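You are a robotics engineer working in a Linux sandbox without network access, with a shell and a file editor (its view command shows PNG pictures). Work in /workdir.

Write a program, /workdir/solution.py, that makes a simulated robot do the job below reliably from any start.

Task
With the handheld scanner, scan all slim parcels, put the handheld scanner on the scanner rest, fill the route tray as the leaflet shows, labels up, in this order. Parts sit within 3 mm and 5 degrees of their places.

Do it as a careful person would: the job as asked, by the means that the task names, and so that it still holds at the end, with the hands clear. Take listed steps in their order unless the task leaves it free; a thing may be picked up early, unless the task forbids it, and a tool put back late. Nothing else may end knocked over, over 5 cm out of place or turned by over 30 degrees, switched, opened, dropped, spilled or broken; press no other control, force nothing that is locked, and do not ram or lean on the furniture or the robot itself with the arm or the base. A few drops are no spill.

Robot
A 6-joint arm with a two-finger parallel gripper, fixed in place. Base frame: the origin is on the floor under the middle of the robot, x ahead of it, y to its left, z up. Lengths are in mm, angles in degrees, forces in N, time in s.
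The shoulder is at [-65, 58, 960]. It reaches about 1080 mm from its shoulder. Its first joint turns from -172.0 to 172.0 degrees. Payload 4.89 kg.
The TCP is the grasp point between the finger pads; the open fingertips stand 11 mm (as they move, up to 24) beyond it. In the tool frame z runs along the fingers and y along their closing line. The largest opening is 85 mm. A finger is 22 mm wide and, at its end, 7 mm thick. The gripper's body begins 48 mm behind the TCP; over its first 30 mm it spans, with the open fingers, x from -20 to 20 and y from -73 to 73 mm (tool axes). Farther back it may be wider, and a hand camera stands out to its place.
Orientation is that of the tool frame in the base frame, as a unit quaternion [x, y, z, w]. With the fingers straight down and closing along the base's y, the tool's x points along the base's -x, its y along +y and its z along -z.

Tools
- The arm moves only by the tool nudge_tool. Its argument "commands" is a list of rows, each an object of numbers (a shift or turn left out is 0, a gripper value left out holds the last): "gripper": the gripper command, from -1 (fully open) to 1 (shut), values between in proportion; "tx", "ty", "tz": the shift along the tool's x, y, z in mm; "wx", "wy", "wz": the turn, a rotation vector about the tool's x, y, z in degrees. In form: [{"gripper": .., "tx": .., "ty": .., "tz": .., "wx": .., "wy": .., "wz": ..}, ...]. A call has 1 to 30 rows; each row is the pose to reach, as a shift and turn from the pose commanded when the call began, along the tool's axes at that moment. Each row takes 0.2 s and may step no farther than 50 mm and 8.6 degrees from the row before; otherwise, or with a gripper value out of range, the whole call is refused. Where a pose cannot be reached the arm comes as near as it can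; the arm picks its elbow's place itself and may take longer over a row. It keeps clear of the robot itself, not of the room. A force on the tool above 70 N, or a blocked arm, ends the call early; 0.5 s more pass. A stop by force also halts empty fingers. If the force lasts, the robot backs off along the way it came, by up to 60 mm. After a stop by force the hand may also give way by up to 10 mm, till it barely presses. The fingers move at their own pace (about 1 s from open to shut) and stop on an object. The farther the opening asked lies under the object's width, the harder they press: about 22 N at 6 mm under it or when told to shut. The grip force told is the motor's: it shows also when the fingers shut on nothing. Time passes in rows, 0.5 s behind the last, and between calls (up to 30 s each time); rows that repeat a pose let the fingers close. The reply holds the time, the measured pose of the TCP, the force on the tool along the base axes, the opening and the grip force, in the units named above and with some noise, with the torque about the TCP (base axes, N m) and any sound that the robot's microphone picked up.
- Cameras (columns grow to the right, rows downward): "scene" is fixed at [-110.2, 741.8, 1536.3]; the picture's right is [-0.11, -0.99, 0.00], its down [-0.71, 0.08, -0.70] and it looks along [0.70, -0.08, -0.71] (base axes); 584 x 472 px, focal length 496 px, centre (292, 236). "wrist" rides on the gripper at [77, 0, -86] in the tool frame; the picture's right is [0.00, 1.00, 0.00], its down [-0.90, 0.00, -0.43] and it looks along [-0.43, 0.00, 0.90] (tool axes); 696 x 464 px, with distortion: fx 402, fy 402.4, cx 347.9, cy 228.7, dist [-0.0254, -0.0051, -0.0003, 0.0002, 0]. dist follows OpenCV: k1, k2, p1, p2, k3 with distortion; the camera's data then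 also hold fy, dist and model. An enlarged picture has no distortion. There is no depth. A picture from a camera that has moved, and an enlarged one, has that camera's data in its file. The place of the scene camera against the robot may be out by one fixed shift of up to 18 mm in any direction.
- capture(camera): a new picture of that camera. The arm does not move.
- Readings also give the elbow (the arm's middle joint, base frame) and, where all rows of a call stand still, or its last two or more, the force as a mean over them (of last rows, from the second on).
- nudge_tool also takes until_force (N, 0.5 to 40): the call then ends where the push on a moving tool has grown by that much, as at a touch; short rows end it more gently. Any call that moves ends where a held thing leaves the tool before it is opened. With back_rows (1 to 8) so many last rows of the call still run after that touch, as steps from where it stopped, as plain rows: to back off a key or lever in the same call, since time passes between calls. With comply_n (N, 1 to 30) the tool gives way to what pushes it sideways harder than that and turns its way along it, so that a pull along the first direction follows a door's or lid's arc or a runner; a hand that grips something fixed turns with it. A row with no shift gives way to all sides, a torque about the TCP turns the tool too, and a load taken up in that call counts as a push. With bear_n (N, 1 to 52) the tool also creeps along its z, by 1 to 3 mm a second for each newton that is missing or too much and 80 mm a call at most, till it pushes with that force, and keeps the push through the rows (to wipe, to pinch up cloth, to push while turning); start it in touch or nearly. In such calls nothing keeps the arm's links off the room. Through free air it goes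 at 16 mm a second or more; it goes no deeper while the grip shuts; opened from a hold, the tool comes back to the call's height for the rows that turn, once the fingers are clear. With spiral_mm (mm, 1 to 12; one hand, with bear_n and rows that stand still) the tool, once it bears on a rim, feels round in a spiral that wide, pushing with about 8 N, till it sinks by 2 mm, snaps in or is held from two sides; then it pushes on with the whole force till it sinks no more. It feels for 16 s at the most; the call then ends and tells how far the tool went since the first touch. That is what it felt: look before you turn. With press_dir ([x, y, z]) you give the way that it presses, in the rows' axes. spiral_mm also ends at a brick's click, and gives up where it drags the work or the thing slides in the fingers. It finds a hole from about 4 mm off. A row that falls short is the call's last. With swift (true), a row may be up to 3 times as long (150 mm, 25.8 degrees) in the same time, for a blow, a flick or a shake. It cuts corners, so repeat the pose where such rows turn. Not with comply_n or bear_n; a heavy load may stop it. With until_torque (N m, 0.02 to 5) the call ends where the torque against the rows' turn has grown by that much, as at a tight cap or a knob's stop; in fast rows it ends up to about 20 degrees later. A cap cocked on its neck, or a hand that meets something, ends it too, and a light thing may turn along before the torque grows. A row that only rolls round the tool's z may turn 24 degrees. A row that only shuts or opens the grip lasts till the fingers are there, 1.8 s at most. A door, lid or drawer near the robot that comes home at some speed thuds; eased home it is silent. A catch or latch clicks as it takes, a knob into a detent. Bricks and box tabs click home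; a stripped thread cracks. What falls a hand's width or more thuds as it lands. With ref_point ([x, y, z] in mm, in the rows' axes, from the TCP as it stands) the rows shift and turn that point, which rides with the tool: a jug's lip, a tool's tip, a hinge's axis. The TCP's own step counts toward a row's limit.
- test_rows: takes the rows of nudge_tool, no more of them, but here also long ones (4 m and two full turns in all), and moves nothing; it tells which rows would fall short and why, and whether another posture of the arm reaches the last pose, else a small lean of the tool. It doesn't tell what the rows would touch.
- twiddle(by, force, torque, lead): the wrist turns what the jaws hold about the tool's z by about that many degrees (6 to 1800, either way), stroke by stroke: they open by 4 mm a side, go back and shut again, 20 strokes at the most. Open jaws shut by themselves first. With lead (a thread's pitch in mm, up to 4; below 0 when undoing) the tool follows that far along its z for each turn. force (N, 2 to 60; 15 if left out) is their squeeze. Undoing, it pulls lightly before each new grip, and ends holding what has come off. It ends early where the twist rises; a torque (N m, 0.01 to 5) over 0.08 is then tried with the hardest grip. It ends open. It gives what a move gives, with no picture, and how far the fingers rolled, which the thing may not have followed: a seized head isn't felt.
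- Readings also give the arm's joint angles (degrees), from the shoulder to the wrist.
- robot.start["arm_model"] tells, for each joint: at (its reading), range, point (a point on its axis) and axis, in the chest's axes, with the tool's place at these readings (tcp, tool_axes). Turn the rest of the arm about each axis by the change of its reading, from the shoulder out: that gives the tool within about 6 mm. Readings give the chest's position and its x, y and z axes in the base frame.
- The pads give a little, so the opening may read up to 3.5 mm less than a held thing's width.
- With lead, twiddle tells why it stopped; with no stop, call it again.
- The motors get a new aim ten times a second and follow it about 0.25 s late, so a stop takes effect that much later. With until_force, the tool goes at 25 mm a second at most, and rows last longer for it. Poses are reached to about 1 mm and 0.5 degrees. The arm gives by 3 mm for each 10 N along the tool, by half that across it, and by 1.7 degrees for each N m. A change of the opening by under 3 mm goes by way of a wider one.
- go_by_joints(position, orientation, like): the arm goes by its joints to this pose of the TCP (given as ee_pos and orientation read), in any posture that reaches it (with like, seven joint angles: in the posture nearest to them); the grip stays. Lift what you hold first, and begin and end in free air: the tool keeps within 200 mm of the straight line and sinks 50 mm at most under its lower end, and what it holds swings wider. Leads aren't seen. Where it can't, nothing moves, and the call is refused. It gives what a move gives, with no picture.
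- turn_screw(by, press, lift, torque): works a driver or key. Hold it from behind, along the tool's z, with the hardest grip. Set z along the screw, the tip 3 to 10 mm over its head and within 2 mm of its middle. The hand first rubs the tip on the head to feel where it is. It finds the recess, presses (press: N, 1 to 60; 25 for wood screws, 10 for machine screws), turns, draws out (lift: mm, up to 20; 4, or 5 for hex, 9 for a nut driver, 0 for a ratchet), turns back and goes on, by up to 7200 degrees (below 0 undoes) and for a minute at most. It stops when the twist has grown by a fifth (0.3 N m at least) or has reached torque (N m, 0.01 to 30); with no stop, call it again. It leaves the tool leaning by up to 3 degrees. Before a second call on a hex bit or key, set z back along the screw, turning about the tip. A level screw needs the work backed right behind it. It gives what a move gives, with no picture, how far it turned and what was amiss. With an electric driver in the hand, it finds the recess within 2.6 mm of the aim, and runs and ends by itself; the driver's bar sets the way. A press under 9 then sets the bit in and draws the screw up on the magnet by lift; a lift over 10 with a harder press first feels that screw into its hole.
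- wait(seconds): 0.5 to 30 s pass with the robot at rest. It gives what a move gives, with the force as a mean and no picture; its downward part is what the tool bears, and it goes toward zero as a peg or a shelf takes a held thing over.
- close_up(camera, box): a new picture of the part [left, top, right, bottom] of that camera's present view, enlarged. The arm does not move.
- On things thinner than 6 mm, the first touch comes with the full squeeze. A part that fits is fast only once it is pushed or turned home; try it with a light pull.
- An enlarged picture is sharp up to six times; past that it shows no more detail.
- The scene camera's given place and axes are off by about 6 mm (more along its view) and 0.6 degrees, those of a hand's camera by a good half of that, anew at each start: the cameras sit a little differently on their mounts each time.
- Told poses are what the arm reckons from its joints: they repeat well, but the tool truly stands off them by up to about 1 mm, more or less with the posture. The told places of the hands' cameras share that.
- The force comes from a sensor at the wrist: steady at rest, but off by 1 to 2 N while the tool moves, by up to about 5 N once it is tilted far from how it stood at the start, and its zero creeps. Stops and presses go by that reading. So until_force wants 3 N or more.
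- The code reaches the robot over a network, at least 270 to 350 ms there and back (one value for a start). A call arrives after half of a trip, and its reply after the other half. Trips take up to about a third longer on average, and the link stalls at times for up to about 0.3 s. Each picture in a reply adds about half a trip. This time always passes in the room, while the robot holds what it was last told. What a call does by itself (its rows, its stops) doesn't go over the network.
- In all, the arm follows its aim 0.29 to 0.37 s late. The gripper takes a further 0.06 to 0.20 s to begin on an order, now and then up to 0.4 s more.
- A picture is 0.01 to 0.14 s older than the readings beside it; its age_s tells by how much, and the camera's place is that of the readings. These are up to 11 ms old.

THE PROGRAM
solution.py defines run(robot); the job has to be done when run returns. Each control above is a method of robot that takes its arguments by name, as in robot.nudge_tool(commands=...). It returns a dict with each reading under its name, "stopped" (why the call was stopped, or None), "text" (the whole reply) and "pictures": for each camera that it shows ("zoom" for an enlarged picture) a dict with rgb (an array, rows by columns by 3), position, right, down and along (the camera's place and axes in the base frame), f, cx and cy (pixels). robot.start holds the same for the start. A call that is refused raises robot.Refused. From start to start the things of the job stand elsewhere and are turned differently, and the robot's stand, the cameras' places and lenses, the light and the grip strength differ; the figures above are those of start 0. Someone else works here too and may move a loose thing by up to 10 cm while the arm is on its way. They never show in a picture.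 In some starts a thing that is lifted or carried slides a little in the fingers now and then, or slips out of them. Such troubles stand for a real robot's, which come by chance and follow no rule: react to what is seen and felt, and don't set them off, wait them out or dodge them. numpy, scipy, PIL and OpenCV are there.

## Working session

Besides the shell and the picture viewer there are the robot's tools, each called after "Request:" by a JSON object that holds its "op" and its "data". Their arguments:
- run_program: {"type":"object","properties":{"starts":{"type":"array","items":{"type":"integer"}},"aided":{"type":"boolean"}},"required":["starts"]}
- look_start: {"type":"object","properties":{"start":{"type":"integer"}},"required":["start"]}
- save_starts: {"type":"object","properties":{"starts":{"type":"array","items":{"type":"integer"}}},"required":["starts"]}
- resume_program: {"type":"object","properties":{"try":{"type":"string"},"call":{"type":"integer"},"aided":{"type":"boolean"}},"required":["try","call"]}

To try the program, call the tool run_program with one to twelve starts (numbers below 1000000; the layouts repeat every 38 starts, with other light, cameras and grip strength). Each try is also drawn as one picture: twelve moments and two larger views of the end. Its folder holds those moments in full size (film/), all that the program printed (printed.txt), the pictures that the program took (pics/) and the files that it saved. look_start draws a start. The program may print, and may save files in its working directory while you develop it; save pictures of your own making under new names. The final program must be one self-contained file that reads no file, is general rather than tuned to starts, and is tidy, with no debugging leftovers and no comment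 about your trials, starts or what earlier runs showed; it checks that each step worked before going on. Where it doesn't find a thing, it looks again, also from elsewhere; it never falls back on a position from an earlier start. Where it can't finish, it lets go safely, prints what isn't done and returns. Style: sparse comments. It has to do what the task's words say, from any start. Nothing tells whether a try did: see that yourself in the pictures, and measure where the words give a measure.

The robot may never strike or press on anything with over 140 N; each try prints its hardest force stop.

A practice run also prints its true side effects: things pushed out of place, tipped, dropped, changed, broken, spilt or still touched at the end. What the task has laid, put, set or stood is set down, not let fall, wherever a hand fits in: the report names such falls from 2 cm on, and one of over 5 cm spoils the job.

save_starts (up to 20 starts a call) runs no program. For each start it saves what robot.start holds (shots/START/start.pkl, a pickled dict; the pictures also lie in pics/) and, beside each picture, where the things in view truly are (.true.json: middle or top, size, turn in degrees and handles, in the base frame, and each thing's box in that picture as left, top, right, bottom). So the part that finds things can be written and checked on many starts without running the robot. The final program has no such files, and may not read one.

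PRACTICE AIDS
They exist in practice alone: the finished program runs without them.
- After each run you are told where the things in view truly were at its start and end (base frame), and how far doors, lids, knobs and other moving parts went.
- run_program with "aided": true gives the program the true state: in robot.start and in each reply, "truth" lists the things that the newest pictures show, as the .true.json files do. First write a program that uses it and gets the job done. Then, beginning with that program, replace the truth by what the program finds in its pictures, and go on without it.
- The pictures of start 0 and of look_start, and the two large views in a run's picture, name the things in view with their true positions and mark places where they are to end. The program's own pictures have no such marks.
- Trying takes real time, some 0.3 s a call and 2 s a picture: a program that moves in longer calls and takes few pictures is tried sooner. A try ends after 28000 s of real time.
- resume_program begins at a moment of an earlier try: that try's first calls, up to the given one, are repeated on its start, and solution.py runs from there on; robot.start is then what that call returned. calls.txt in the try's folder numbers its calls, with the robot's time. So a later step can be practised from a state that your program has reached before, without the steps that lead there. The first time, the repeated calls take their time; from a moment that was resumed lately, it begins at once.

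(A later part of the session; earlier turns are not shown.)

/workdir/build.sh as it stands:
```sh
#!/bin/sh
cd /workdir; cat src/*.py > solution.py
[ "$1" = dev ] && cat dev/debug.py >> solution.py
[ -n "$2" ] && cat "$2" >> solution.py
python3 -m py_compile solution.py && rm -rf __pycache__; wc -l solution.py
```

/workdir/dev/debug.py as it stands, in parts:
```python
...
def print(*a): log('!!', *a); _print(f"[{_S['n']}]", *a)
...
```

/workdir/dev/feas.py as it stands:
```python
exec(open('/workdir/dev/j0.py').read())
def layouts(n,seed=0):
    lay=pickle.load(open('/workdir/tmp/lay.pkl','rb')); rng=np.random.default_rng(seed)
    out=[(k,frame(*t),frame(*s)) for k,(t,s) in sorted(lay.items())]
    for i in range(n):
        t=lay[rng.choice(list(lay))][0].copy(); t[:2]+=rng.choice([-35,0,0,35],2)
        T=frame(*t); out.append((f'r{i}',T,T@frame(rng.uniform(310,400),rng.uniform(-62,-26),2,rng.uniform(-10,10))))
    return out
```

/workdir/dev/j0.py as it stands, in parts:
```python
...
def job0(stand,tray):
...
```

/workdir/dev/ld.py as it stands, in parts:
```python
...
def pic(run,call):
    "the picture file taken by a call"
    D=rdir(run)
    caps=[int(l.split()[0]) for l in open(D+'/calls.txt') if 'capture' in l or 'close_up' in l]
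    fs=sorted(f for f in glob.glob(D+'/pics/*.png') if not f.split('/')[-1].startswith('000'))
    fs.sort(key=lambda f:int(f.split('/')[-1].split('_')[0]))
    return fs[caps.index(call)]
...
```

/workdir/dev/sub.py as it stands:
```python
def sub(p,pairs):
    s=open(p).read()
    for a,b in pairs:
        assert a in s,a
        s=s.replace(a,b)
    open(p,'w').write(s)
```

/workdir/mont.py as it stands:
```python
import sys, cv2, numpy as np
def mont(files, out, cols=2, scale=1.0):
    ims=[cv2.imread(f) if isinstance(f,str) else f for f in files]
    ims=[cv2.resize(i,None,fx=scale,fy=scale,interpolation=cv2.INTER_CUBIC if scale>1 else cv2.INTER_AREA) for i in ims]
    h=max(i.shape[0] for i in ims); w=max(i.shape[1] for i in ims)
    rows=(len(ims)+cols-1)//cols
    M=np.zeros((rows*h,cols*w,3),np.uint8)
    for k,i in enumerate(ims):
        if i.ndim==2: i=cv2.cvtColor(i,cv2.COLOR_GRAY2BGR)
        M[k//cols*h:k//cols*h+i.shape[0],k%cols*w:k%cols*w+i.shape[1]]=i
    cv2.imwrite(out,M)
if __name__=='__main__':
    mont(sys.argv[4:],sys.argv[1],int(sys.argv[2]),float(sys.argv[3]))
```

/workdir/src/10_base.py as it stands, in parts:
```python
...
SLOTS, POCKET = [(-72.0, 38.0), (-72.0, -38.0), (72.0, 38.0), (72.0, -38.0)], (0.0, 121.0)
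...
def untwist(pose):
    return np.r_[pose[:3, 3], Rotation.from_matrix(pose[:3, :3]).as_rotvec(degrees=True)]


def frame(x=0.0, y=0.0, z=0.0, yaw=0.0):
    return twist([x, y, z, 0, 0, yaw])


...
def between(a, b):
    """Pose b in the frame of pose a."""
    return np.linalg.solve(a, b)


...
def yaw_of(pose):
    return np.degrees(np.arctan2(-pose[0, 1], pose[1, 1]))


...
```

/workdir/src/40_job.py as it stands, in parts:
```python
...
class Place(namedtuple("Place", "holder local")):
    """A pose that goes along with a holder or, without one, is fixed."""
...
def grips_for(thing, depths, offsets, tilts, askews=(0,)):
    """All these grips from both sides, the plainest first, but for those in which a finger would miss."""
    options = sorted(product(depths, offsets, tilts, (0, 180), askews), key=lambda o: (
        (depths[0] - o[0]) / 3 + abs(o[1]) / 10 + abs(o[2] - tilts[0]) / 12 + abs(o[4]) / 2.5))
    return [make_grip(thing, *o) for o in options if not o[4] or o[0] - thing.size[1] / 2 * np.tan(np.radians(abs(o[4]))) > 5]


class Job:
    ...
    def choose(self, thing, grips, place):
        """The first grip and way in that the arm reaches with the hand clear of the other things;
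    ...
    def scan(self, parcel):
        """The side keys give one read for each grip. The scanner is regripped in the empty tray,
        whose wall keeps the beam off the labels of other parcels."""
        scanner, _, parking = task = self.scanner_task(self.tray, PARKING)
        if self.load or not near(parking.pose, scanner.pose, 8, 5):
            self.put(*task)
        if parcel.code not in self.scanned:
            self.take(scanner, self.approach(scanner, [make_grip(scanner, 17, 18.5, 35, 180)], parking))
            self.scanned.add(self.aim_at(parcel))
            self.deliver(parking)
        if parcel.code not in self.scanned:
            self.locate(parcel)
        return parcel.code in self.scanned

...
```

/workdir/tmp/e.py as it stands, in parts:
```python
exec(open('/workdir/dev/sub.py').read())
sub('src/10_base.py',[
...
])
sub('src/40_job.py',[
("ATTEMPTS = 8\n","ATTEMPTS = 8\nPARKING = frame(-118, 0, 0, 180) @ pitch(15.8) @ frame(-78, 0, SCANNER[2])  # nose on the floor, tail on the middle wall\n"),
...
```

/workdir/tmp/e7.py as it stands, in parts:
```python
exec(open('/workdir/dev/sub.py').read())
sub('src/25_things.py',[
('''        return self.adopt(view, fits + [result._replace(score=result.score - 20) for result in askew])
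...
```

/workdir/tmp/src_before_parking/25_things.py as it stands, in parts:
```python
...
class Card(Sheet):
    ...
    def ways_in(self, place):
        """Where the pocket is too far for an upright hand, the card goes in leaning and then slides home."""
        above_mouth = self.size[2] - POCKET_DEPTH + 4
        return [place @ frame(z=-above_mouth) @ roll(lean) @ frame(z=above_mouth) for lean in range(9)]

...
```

```bash
cd /workdir && cat dev/j0.py && cat > tmp/c2.py <<'EOF'
exec(open('/workdir/dev/feas.py').read())
for k,T,S in layouts(40):
    j=job0(S,T); j.vain=[]
    for d,slot in zip(j.dividers,SLOTS): d.pose=T@frame(*slot,30)
    try: gr,w=j.choose(j.card,grips_for(j.card, (38, 22), (0,), (20, 35))+grips_for(j.card, (22,), (-15, 15), (45,)),Place(j.tray, frame(*POCKET, 80)))
    except Trouble: print(k,'none',T[:2,3],yaw_of(T), np.linalg.norm((T@frame(*POCKET))[:2,3]-(60,0)))
    else:
        if not str(k).startswith('r'): print(k,T[:2,3].round(),round(np.linalg.norm((T@frame(*POCKET))[:2,3]-(60,0))),gr[:3,3].round(),untwist(between(frame(*POCKET,80),w))[3].round(1))
EOF
./build.sh >/dev/null; python3 tmp/c2.py
```

```text
exec(open('/workdir/dev/ld.py').read())
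def job0(stand,tray):
    j=Job.__new__(Job)
    j.tray, j.stand = Tray("route tray", TRAY), Stand("stand", BOARD)
    j.scanner = Scanner("scanner", SCANNER)
    j.dividers = [Divider(f"divider {n + 1}", DIVIDER) for n in range(len(SLOTS))]
    j.card = Card("route card", CARD); j.parcels=[]
    j.stand.parts = {divider: frame(*spot, DIVIDER[2] + 0.7) for divider, spot in zip(j.dividers, DIVIDER_RACK)}
    j.stand.parts[j.card] = frame(*CARD_RACK, CARD[2] + 0.7); j.stand.parts[j.scanner]=frame(*REST)
    j.stand.shift_to(stand); j.tray.pose=tray
    return j
0 [625. 578.] 929 [ -8.   0. -11.] 6.0
1 [591. 473.] 832 [  8.   0. -11.] 0.0
2 [625. 438.] 836 [  8.   0. -11.] 0.0
3 [626. 509.] 882 [  8.   0. -11.] 0.0
4 [626. 508.] 882 [  8.   0. -11.] 0.0
5 [661. 331.] 804 [  8.   0. -11.] 0.0
6 [626. 438.] 836 [  8.   0. -11.] 0.0
7 [660. 474.] 886 [  8.   0. -11.] 0.0
8 [590. 543.] 879 [  8.   0. -11.] 0.0
9 [591. 544.] 881 [  8.   0. -11.] 0.0
10 [661. 544.] 931 [ -8.   0. -11.] 6.0
11 [625. 438.] 836 [  8.   0. -11.] 0.0
12 [662. 543.] 932 [ -8.   0. -11.] 6.0
13 [589. 474.] 831 [  8.   0. -11.] 0.0
14 [696. 437.] 892 [ -8.   0. -11.] 0.0
15 [696. 508.] 935 [ -8.   0. -11.] 5.0
16 [554. 438.] 782 [  8.   0. -11.] 0.0
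17 [591. 474.] 833 [  8.   0. -11.] 0.0
18 [591. 474.] 833 [  8.   0. -11.] 0.0
r2 none [731.26 508.14] -48.650000000000006 962.61290000932
r23 none [697.02 543.16] -48.82000000000001 958.1397794892061
r38 none [731.26 508.14] -48.650000000000006 962.61290000932
```

```bash
cd /workdir && python3 - <<'EOF'
exec(open('dev/sub.py').read())
sub('src/25_things.py',[("for lean in range(9)]","for lean in range(13)]")])
sub('src/40_job.py',[('''The scanner is regripped in the empty tray,
        whose wall keeps the beam off the labels of other parcels."""''','''The scanner is regripped in the empty tray,
        where it lies nose down and its beam meets no label."""''')])
EOF
./build.sh >/dev/null; python3 tmp/c2.py | grep none; cat > tmp/x.py <<'EOF'
for _n in ('insert_dividers', 'insert_card', 'place_parcels'): setattr(Job, _n, lambda self: None)
EOF
./build.sh dev tmp/x.py
```

```text
r2 none [731.26 508.14] -48.650000000000006 962.61290000932
1422 solution.py
```

Request:
{"op": "run_program", "data": {"starts": [38,43], "aided": true}}

```text
start 38: the program ran to its end; ended at 410 s after 210 calls; force stops 0; side effects: none; picture: runs/040_start38/film.png
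truly, at the start (base frame, mm): handheld scanner middle [883.0, 237.0, 820.0], turned -42.0 degrees; scanner rest top [883.0, 237.0, 810.0], turned -42.0 degrees; slim parcel middle [386.0, 708.0, 783.0], turned -46.0 degrees; slim parcel middle [415.0, 936.0, 780.0], turned -51.0 degrees; slim parcel middle [450.0, 765.0, 785.0], turned 129.0 degrees; slim parcel middle [285.0, 822.0, 781.0], turned -52.0 degrees; slim parcel middle [515.0, 821.0, 782.0], turned -47.0 degrees; slim parcel middle [350.0, 879.0, 784.0], turned 134.0 degrees; white divider middle [729.0, 291.0, 774.0], turned -42.0 degrees; white divider middle [756.0, 320.0, 774.0], turned -42.0 degrees; white divider middle [783.0, 350.0, 774.0], turned -42.0 degrees; white divider middle [810.0, 380.0, 774.0], turned -42.0 degrees; orange route card middle [836.0, 410.0, 796.0], turned -42.0 degrees; grey inbound tray middle [400.0, 822.0, 756.0], turned -49.0 degrees
truly, at the end (base frame, mm): handheld scanner middle [883.0, 237.0, 820.0], turned -42.0 degrees; scanner rest top [883.0, 237.0, 810.0], turned -42.0 degrees; slim parcel middle [386.0, 708.0, 783.0], turned -46.0 degrees; slim parcel middle [415.0, 936.0, 780.0], turned -51.0 degrees; slim parcel middle [450.0, 765.0, 785.0], turned 129.0 degrees; slim parcel middle [285.0, 822.0, 781.0], turned -52.0 degrees; slim parcel middle [515.0, 821.0, 782.0], turned -47.0 degrees; slim parcel middle [350.0, 879.0, 784.0], turned 134.0 degrees; white divider middle [729.0, 291.0, 774.0], turned -42.0 degrees; white divider middle [756.0, 320.0, 774.0], turned -42.0 degrees; white divider middle [783.0, 350.0, 774.0], turned -42.0 degrees; white divider middle [810.0, 380.0, 774.0], turned -42.0 degrees; orange route card middle [836.0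, 410.0, 796.0], turned -42.0 degrees; front scan key middle [844.0, 193.0, 829.0], slid to -0.0 (shut 0.0, open 1.0); left scan key middle [864.0, 271.0, 820.0], slid to -0.0 (shut 0.0, open 1.0); wooden parts stand middle [828.0, 310.0, 780.0], turned -42.0 degrees
truly, parts that move: front scan key slides from 0 (shut) to 1 (open) mm: -0 at the start, -0 to -0 on the way, -0 at the end; left scan key slides from 0 (shut) to 1 (open) mm: -0 at the start, -0 to 1.3 on the way, -0 at the end; right scan key slides from 0 (shut) to 1 (open) mm: -0 at the start, -0 to 1.3 on the way, -0 at the end; scanner power key slides from 0 (shut) to 1 (open) mm: -0 at the start, -0 to -0 on the way, -0 at the end

start 43: the program ran to its end; ended at 425 s after 211 calls; force stops 0; side effects: none; picture: runs/040_start43/film.png
truly, at the start (base frame, mm): handheld scanner middle [920.0, -45.0, 820.0], turned -52.0 degrees; scanner rest top [920.0, -45.0, 810.0], turned -52.0 degrees; slim parcel middle [421.0, 460.0, 783.0], turned -46.0 degrees; slim parcel middle [450.0, 688.0, 780.0], turned -51.0 degrees; slim parcel middle [486.0, 517.0, 785.0], turned 129.0 degrees; slim parcel middle [321.0, 575.0, 781.0], turned -52.0 degrees; slim parcel middle [550.0, 574.0, 782.0], turned -47.0 degrees; slim parcel middle [385.0, 631.0, 784.0], turned 134.0 degrees; white divider middle [778.0, 34.0, 774.0], turned -52.0 degrees; white divider middle [809.0, 58.0, 774.0], turned -52.0 degrees; white divider middle [841.0, 83.0, 774.0], turned -52.0 degrees; white divider middle [872.0, 108.0, 774.0], turned -52.0 degrees; orange route card middle [903.0, 133.0, 796.0], turned -52.0 degrees
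truly, at the end (base frame, mm): handheld scanner middle [921.0, -45.0, 820.0], turned -52.0 degrees; scanner rest top [921.0, -45.0, 810.0], turned -52.0 degrees; slim parcel middle [421.0, 460.0, 783.0], turned -46.0 degrees; slim parcel middle [486.0, 517.0, 785.0], turned 129.0 degrees; white divider middle [778.0, 33.0, 774.0], turned -52.0 degrees; white divider middle [809.0, 58.0, 774.0], turned -52.0 degrees; white divider middle [841.0, 83.0, 774.0], turned -52.0 degrees; white divider middle [872.0, 108.0, 774.0], turned -52.0 degrees; orange route card middle [903.0, 133.0, 796.0], turned -52.0 degrees; front scan key middle [875.0, -81.0, 829.0], slid to -0.0 (shut 0.0, open 1.0); left scan key middle [907.0, -8.0, 820.0], slid to -0.0 (shut 0.0, open 1.0); right scan key middle [954.0, -66.0, 820.0], slid to -0.0 (shut 0.0, open 1.0); wooden parts stand middle [878.0, 36.0, 780.0], turned -52.0 degrees; big parcel middle [1093.0, 191.0, 988.0], turned -21.0 degrees; square parcel middle [1075.0, 192.0, 839.0], turned -15.0 degrees
truly, parts that move: front scan key slides from 0 (shut) to 1 (open) mm: -0 at the start, -0 to -0 on the way, -0 at the end; right scan key slides from 0 (shut) to 1 (open) mm: -0 at the start, -0 to 1.3 on the way, -0 at the end; left scan key slides from 0 (shut) to 1 (open) mm: -0 at the start, -0 to 1.3 on the way, -0 at the end; scanner power key slides from 0 (shut) to 1 (open) mm: -0 at the start, -0 to -0 on the way, -0 at the end
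```

```bash
cd /workdir && cut -c1-190 runs/040_start38/log.txt | sed -n 12,75p; grep -h "aim_at\|!!" runs/040_start*/log.txt
```

```text
    [22] track stand ok d=[0.85 0.45 0.   0.   0.   0.04] share=0.76 n=264 at [828.23 308.97 758.   -41.92]
    [22] track scanner ok d=[ 0.62  0.16 -1.19  0.    0.    0.07] share=1.00 n=118 at [883.17 235.92 829.39  48.09]
    [26] feel step 5.0 left [-0.12 -0.5   0.6 ] F=[ 0.2 -0.1  0.1] w=85.3
    [27] track scanner ok d=[0.05 0.09 0.   0.   0.   0.02] share=1.00 n=88 at [883.13 236.01 829.39  48.11]
    [28] shut w=73.9 f=33.3
    [30] track scanner ok d=[ 0.37 -0.32  0.74 -0.    0.01  0.42] share=1.00 n=72 at [883.83 236.03 879.37  48.39]
    [32] feel step 5.0 left [-0.22 -0.29 -0.82] F=[ 0.4  0.  -2.1] w=73.9
    [33] track scanner ok d=[ 0.01 -0.   -0.02 -0.   -0.01 -0.05] share=1.00 n=72 at [593.97 613.56 845.87 131.29]
    [33] track route tray ok d=[-0.14  0.4   0.    0.   -0.   -0.12] share=0.85 n=110 at [625.99 578.88 756.   -48.85]
    [37] feel step 5.0 left [-0.19  0.07 -0.16] F=[ 0.1 -0.1 -1.8] w=73.9
      [38 t=100] STOP stopped in row 7: the force on the tool changed by a F=[ 0.  -0.5 -1.4] at [604.9 602.  796.3] w=73.9
    [38] feel step 2.0 left [-4.47  4.74 27.21] F=[ 0.  -0.5 -1.4] w=73.9
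    [41] track route tray ok d=[ 2.32 -0.46  0.    0.   -0.    0.27] share=0.43 n=240 at [627.17 576.83 756.   -48.58]
    [41] track scanner ok d=[ 0.53  0.22 -0.76  0.07 -1.   -0.18] share=1.00 n=118 at [594.89 613.1  795.13 131.23]
  [41 t=103] sits: scanner True [ 0.53  0.22 -0.76  0.07 -1.   -0.18]
  [41 t=103] choose: scanner grip [10.24  0.    1.11] z [ 0.57 -0.   -0.82] x 0.8 place [-48.26  -0.    40.   -24.74   0.   178.29]
    [45] feel step 5.0 left [-0.78  0.23 -0.43] F=[0.4 0.5 0.3] w=85.3
    [46] track route tray ok d=[-1.71  0.01  0.    0.   -0.   -0.19] share=0.77 n=191 at [626.06 578.12 756.   -48.77]
    [46] track scanner ok d=[-1.9   0.11 -0.57 -0.   -0.    0.15] share=1.00 n=78 at [595.11 612.93 795.07 131.19]
    [50] feel step 5.0 left [-0.    0.21  0.27] F=[0.3 0.6 0.5] w=85.3
    [51] track scanner ok d=[ 0.19 -0.14  0.    0.   -0.    0.02] share=1.00 n=66 at [595.09 613.16 795.02 131.2 ]
    [52] shut w=75.1 f=33.5
    [54] track scanner ok d=[ 0.43  0.45 -0.38 -0.   -0.22 -0.05] share=1.00 n=66 at [595.2  612.72 844.34 131.16]
    [57] track scanner ok d=[ 0.04 -0.01 -0.09 -0.    0.01  0.02] share=1.00 n=66 at [525.13 675.94 983.53 131.42]
  [57 t=134] aim_at: K-37 -> K-37
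    [59] feel step 5.0 left [-0.17 -0.34  0.33] F=[ 0.3  0.3 -1.8] w=75.1
    [60] track scanner ok d=[ 0.14 -0.01 -0.23 -0.    0.02  0.03] share=1.00 n=66 at [594.34 614.47 846.3  131.51]
    [60] track route tray ok d=[-0.27  0.09  0.    0.   -0.    0.02] share=0.43 n=92 at [625.94 578.38 756.   -48.74]
    [64] feel step 5.0 left [ 0.21 -0.25  0.35] F=[ 0.2  0.3 -1.9] w=75.1
      [65 t=150] STOP stopped in row 6: the force on the tool changed by a F=[ 0.1  0.2 -1.4] at [588.6 622.  795. ] w=75.1
    [65] feel step 2.0 left [-4.67  5.71 27.93] F=[ 0.1  0.2 -1.4] w=75.1
    [68] track route tray ok d=[-0.23  0.22  0.    0.   -0.    0.04] share=0.67 n=227 at [625.96 578.7  756.   -48.71]
    [68] track scanner ok d=[-0.42 -0.48 -1.44 -0.   -0.   -0.14] share=0.86 n=100 at [595.01 614.68 794.73 131.16]
  [68 t=154] choose: scanner grip [10.24  0.    1.11] z [ 0.57 -0.   -0.82] x 0.8 place [-48.26  -0.    40.   -24.74   0.   178.29]
    [70] track route tray ok d=[ 0.13 -0.09  0.    0.   -0.   -0.02] share=0.76 n=206 at [625.98 578.54 756.   -48.72]
    [70] track scanner ok d=[-0.1  -0.08  0.21 -0.    0.   -0.05] share=1.00 n=77 at [595.12 614.55 794.96 131.09]
    [74] feel step 5.0 left [ 0.15  0.09 -0.74] F=[0.2 0.5 0.6] w=85.3
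    [75] track scanner ok d=[-0.22 -0.12  0.   -0.    0.   -0.06] share=1.00 n=66 at [595.35 614.47 795.02 131.03]
    [76] shut w=75.1 f=32.9
    [78] track scanner ok d=[-0.15  0.41 -0.68 -0.   -1.32  0.07] share=1.00 n=66 at [595.   614.54 844.54 131.14]
    [81] track scanner ok d=[ 0.36 -0.01  0.12  0.   -0.03  0.02] share=1.00 n=66 at [ 368.5   740.38 1003.26   76.32]
  [81 t=176] aim_at: K-22 -> K-22
    [83] feel step 5.0 left [-0.05 -0.32  0.03] F=[ 0.4  0.2 -2.2] w=75.1
    [84] track scanner ok d=[ 0.48 -0.01  0.12  0.    0.04  0.03] share=1.00 n=66 at [593.85 615.04 846.61 131.25]
    [84] track route tray ok d=[ 0.01 -0.29  0.    0.   -0.   -0.02] share=0.61 n=105 at [625.77 578.34 756.   -48.74]
    [88] feel step 5.0 left [-0.38  0.33  0.4 ] F=[-0.1  0.2 -2.1] w=75.1
      [89 t=193] STOP stopped in row 6: the force on the tool changed by a F=[ 0.3  0.3 -1.9] at [588.1 621.6 792.8] w=75.1
    [89] feel step 2.0 left [-5.27  5.69 27.28] F=[ 0.3  0.3 -1.9] w=75.1
    [92] track route tray ok d=[-0.03  0.13  0.    0.   -0.   -0.  ] share=0.71 n=237 at [625.85 578.45 756.   -48.75]
    [92] track scanner ok d=[ 0.14 -0.06 -1.93  0.   -0.    0.16] share=0.88 n=103 at [594.33 614.47 794.11 131.41]
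  [92 t=197] choose: scanner grip [10.24  0.    1.11] z [ 0.57 -0.   -0.82] x 0.8 place [-48.26  -0.    40.   -24.74   0.   178.29]
    [94] track route tray ok d=[ 0.19 -0.14  0.    0.   -0.    0.01] share=0.84 n=218 at [625.87 578.21 756.   -48.73]
    [94] track scanner ok d=[-0.4  -0.08  1.    0.   -0.   -0.15] share=1.00 n=77 at [594.48 614.2  795.17 131.28]
    [98] feel step 5.0 left [-0.28  0.17 -0.16] F=[0.1 0.4 0.3] w=85.3
    [99] track scanner ok d=[ 0.17 -0.23  0.    0.   -0.   -0.09] share=1.00 n=66 at [594.55 614.48 795.13 131.18]
    [100] shut w=75.1 f=33.6
    [102] track scanner ok d=[ 0.3   0.43 -1.03 -0.   -1.17  0.03] share=1.00 n=66 at [595.11 613.96 843.86 131.27]
    [105] track scanner ok d=[ 0.06 -0.   -0.05  0.    0.   -0.01] share=1.00 n=66 at [461.81 620.05 979.84 131.33]
  [105 t=217] aim_at: K-14 -> K-14
    [107] feel step 5.0 left [-0.36 -0.23 -0.3 ] F=[ 0.3  0.  -1.9] w=75.1
    [108] track scanner ok d=[ 0.15 -0.01 -0.12 -0.    0.01  0.01] share=1.00 n=66 at [594.05 614.43 845.87 131.12]
    [108] track route tray ok d=[ 0.11  0.11  0.    0.   -0.   -0.04] share=0.44 n=94 at [626.02 578.19 756.   -48.78]
    [109] feel step 5.0 left [-0.02 -0.18  0.43] F=[ 0.1  0.5 -1.8] w=75.1
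      [110 t=229] STOP stopped in row 7: the force on the tool changed by a F=[ 0.5  0.8 -1.3] at [588.1 621.5 794.4] w=75.1
  [57 t=134] aim_at: K-37 -> K-37
  [81 t=176] aim_at: K-22 -> K-22
  [105 t=217] aim_at: K-14 -> K-14
  [126 t=254] aim_at: M-41 -> M-41
  [148 t=293] aim_at: M-18 -> M-18
  [172 t=336] aim_at: M-05 -> M-05
  [58 t=141] aim_at: K-37 -> K-37
  [80 t=181] aim_at: K-22 -> K-22
  [102 t=221] aim_at: K-14 -> K-14
  [126 t=263] aim_at: M-41 -> M-41
  [150 t=306] aim_at: M-18 -> M-18
  [173 t=347] aim_at: M-05 -> M-05
```

View /workdir/runs/040_start38/film.png

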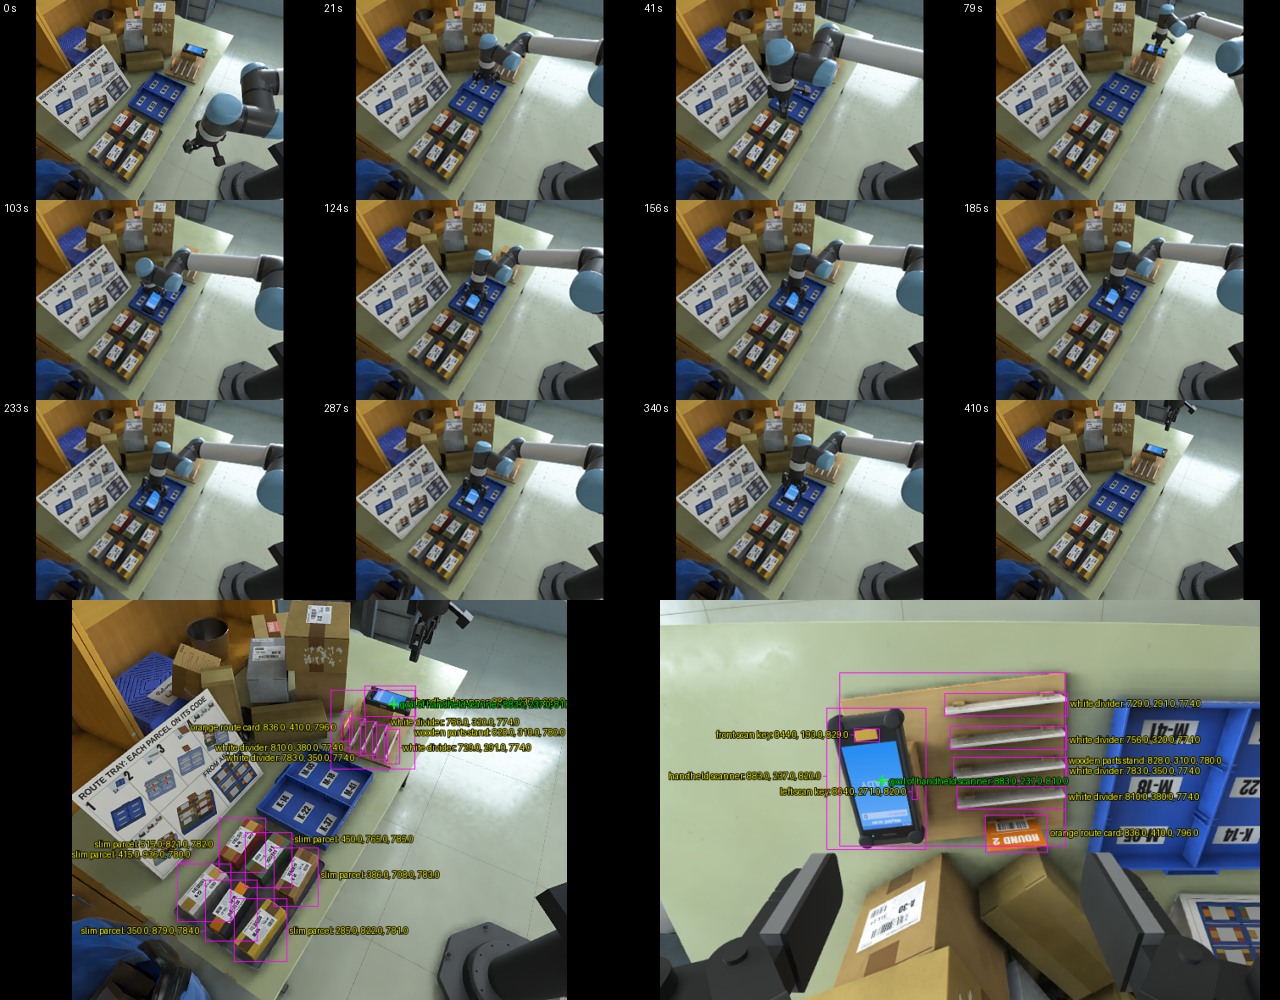

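```bash
cd /workdir && cat dev/ld.py | head -30; ls runs/040_start38/pics | head -5; python3 mont.py tmp/m.png 2 0.9 runs/040_start38/pics/041_wrist.png runs/040_start38/pics/057_wrist.png runs/040_start38/pics/172_wrist.png runs/040_start43/pics/173_wrist.png
```

```text
import json, glob, pickle, sys, time
sys.path.insert(0,'/workdir')
from mont import mont
for _f in sorted(glob.glob('/workdir/src/*.py')): exec(open(_f).read())
np.set_printoptions(precision=2,suppress=True,linewidth=200)
def load(path):
    d=json.load(open(path[:-4]+'.json')); d={k:(np.array(v) if isinstance(v,list) else v) for k,v in d.items()}
    d['rgb']=cv2.imread(path)[:,:,::-1].copy(); return d
def xyz(T): return np.r_[T[:3,3],yaw_of(T)]
def tool_of(v):
    C=np.eye(4); C[:3,:3]=np.array([[0,1,0],[-.9024,0,-.4309],[-.4309,0,.9024]]).T; C[:3,3]=76.7,0,-86.4
    return v.told@np.linalg.inv(C)
def bgr(im,gain=1): return np.clip(im*gain,0,255).astype(np.uint8)[:,:,::-1].copy()
def overlay(v,items,s=1):
    im=bgr(v.rgb); im[v.clear==0]//=2
    im=cv2.resize(im,None,fx=s,fy=s,interpolation=cv2.INTER_CUBIC)
    for T,model in items:
        for u in (v.project(apply(T,model(between(T,v.pose)[:3,3]).points))+.5)*s-.5:
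            cv2.circle(im,(int(round(u[0])),int(round(u[1]))),1 if s>1 else 0,(0,0,255),-1)
    return im
def truths(s): return json.load(open(f'/workdir/shots/{s}/pics/000_scene.true.json'))['things']
def pic(run,call):
    "the picture file taken by a call"
    D=rdir(run)
    caps=[int(l.split()[0]) for l in open(D+'/calls.txt') if 'capture' in l or 'close_up' in l]
    fs=sorted(f for f in glob.glob(D+'/pics/*.png') if not f.split('/')[-1].startswith('000'))
    fs.sort(key=lambda f:int(f.split('/')[-1].split('_')[0]))
    return fs[caps.index(call)]
def mount_of(run):
    import re
000_scene.json
000_scene.png
000_wrist.json
000_wrist.png
001_scene.json[ WARN:0@0.008] global loadsave.cpp:275 findDecoder imread_('runs/040_start38/pics/041_wrist.png'): can't open/read file: check file path/integrity
[ WARN:0@0.008] global loadsave.cpp:275 findDecoder imread_('runs/040_start38/pics/057_wrist.png'): can't open/read file: check file path/integrity
[ WARN:0@0.008] global loadsave.cpp:275 findDecoder imread_('runs/040_start38/pics/172_wrist.png'): can't open/read file: check file path/integrity
Traceback (most recent call last):
  File "/workdir/mont.py", line 13, in <module>
    mont(sys.argv[4:],sys.argv[1],int(sys.argv[2]),float(sys.argv[3]))
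    ~~~~^^^^^^^^^^^^^^^^^^^^^^^^^^^^^^^^^^^^^^^^^^^^^^^^^^^^^^^^^^^^^^
  File "/workdir/mont.py", line 4, in mont
    ims=[cv2.resize(i,None,fx=scale,fy=scale,interpolation=cv2.INTER_CUBIC if scale>1 else cv2.INTER_AREA) for i in ims]
         ~~~~~~~~~~^^^^^^^^^^^^^^^^^^^^^^^^^^^^^^^^^^^^^^^^^^^^^^^^^^^^^^^^^^^^^^^^^^^^^^^^^^^^^^^^^^^^^^^
cv2.error: OpenCV(4.12.0) /io/opencv/modules/imgproc/src/resize.cpp:4208: error: (-215:Assertion failed) !ssize.empty() in function 'resize'
```

View /workdir/tmp/m.png

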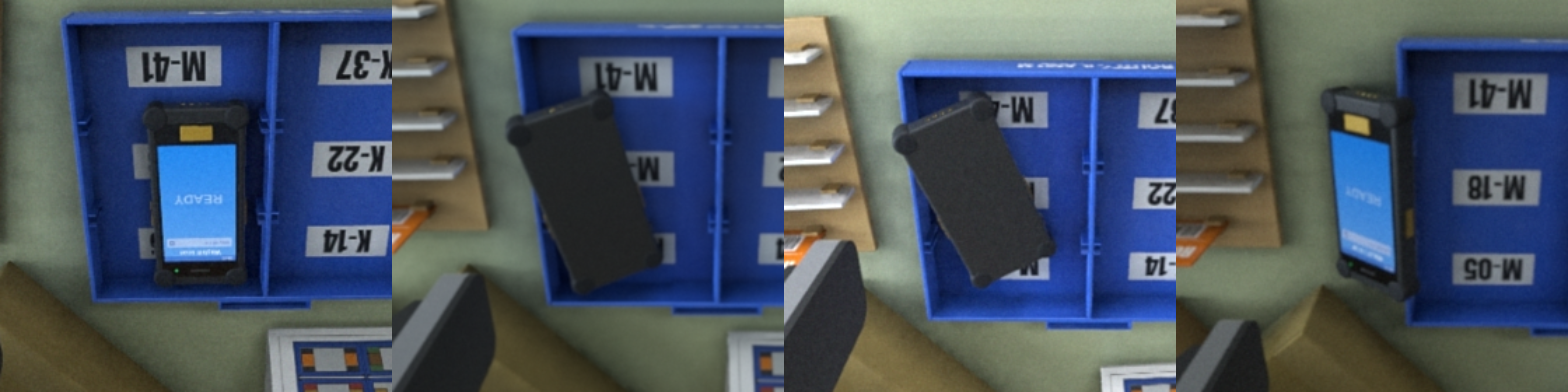

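```bash
cd /workdir && cat > tmp/a.py <<'EOF'
exec(open('/workdir/dev/ld.py').read())
mont([pic('040_start38',41),pic('040_start38',57),pic('040_start38',172),pic('040_start43',173)],'tmp/m.png',2,0.9)
EOF
python3 tmp/a.py
```

```text
(no output)
```

View /workdir/tmp/m.png

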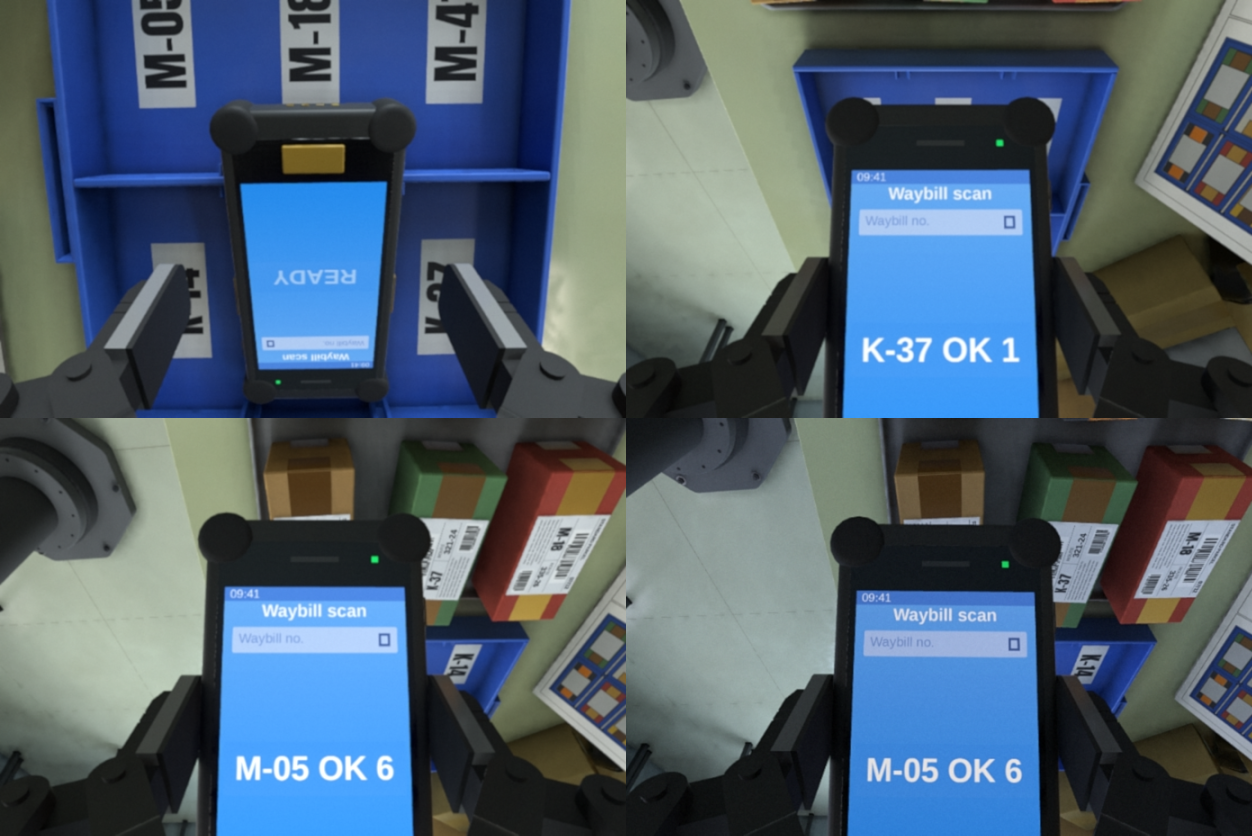

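```bash
cd /workdir && ./build.sh dev dev/x_drop3.py
```

```text
1446 solution.py
```

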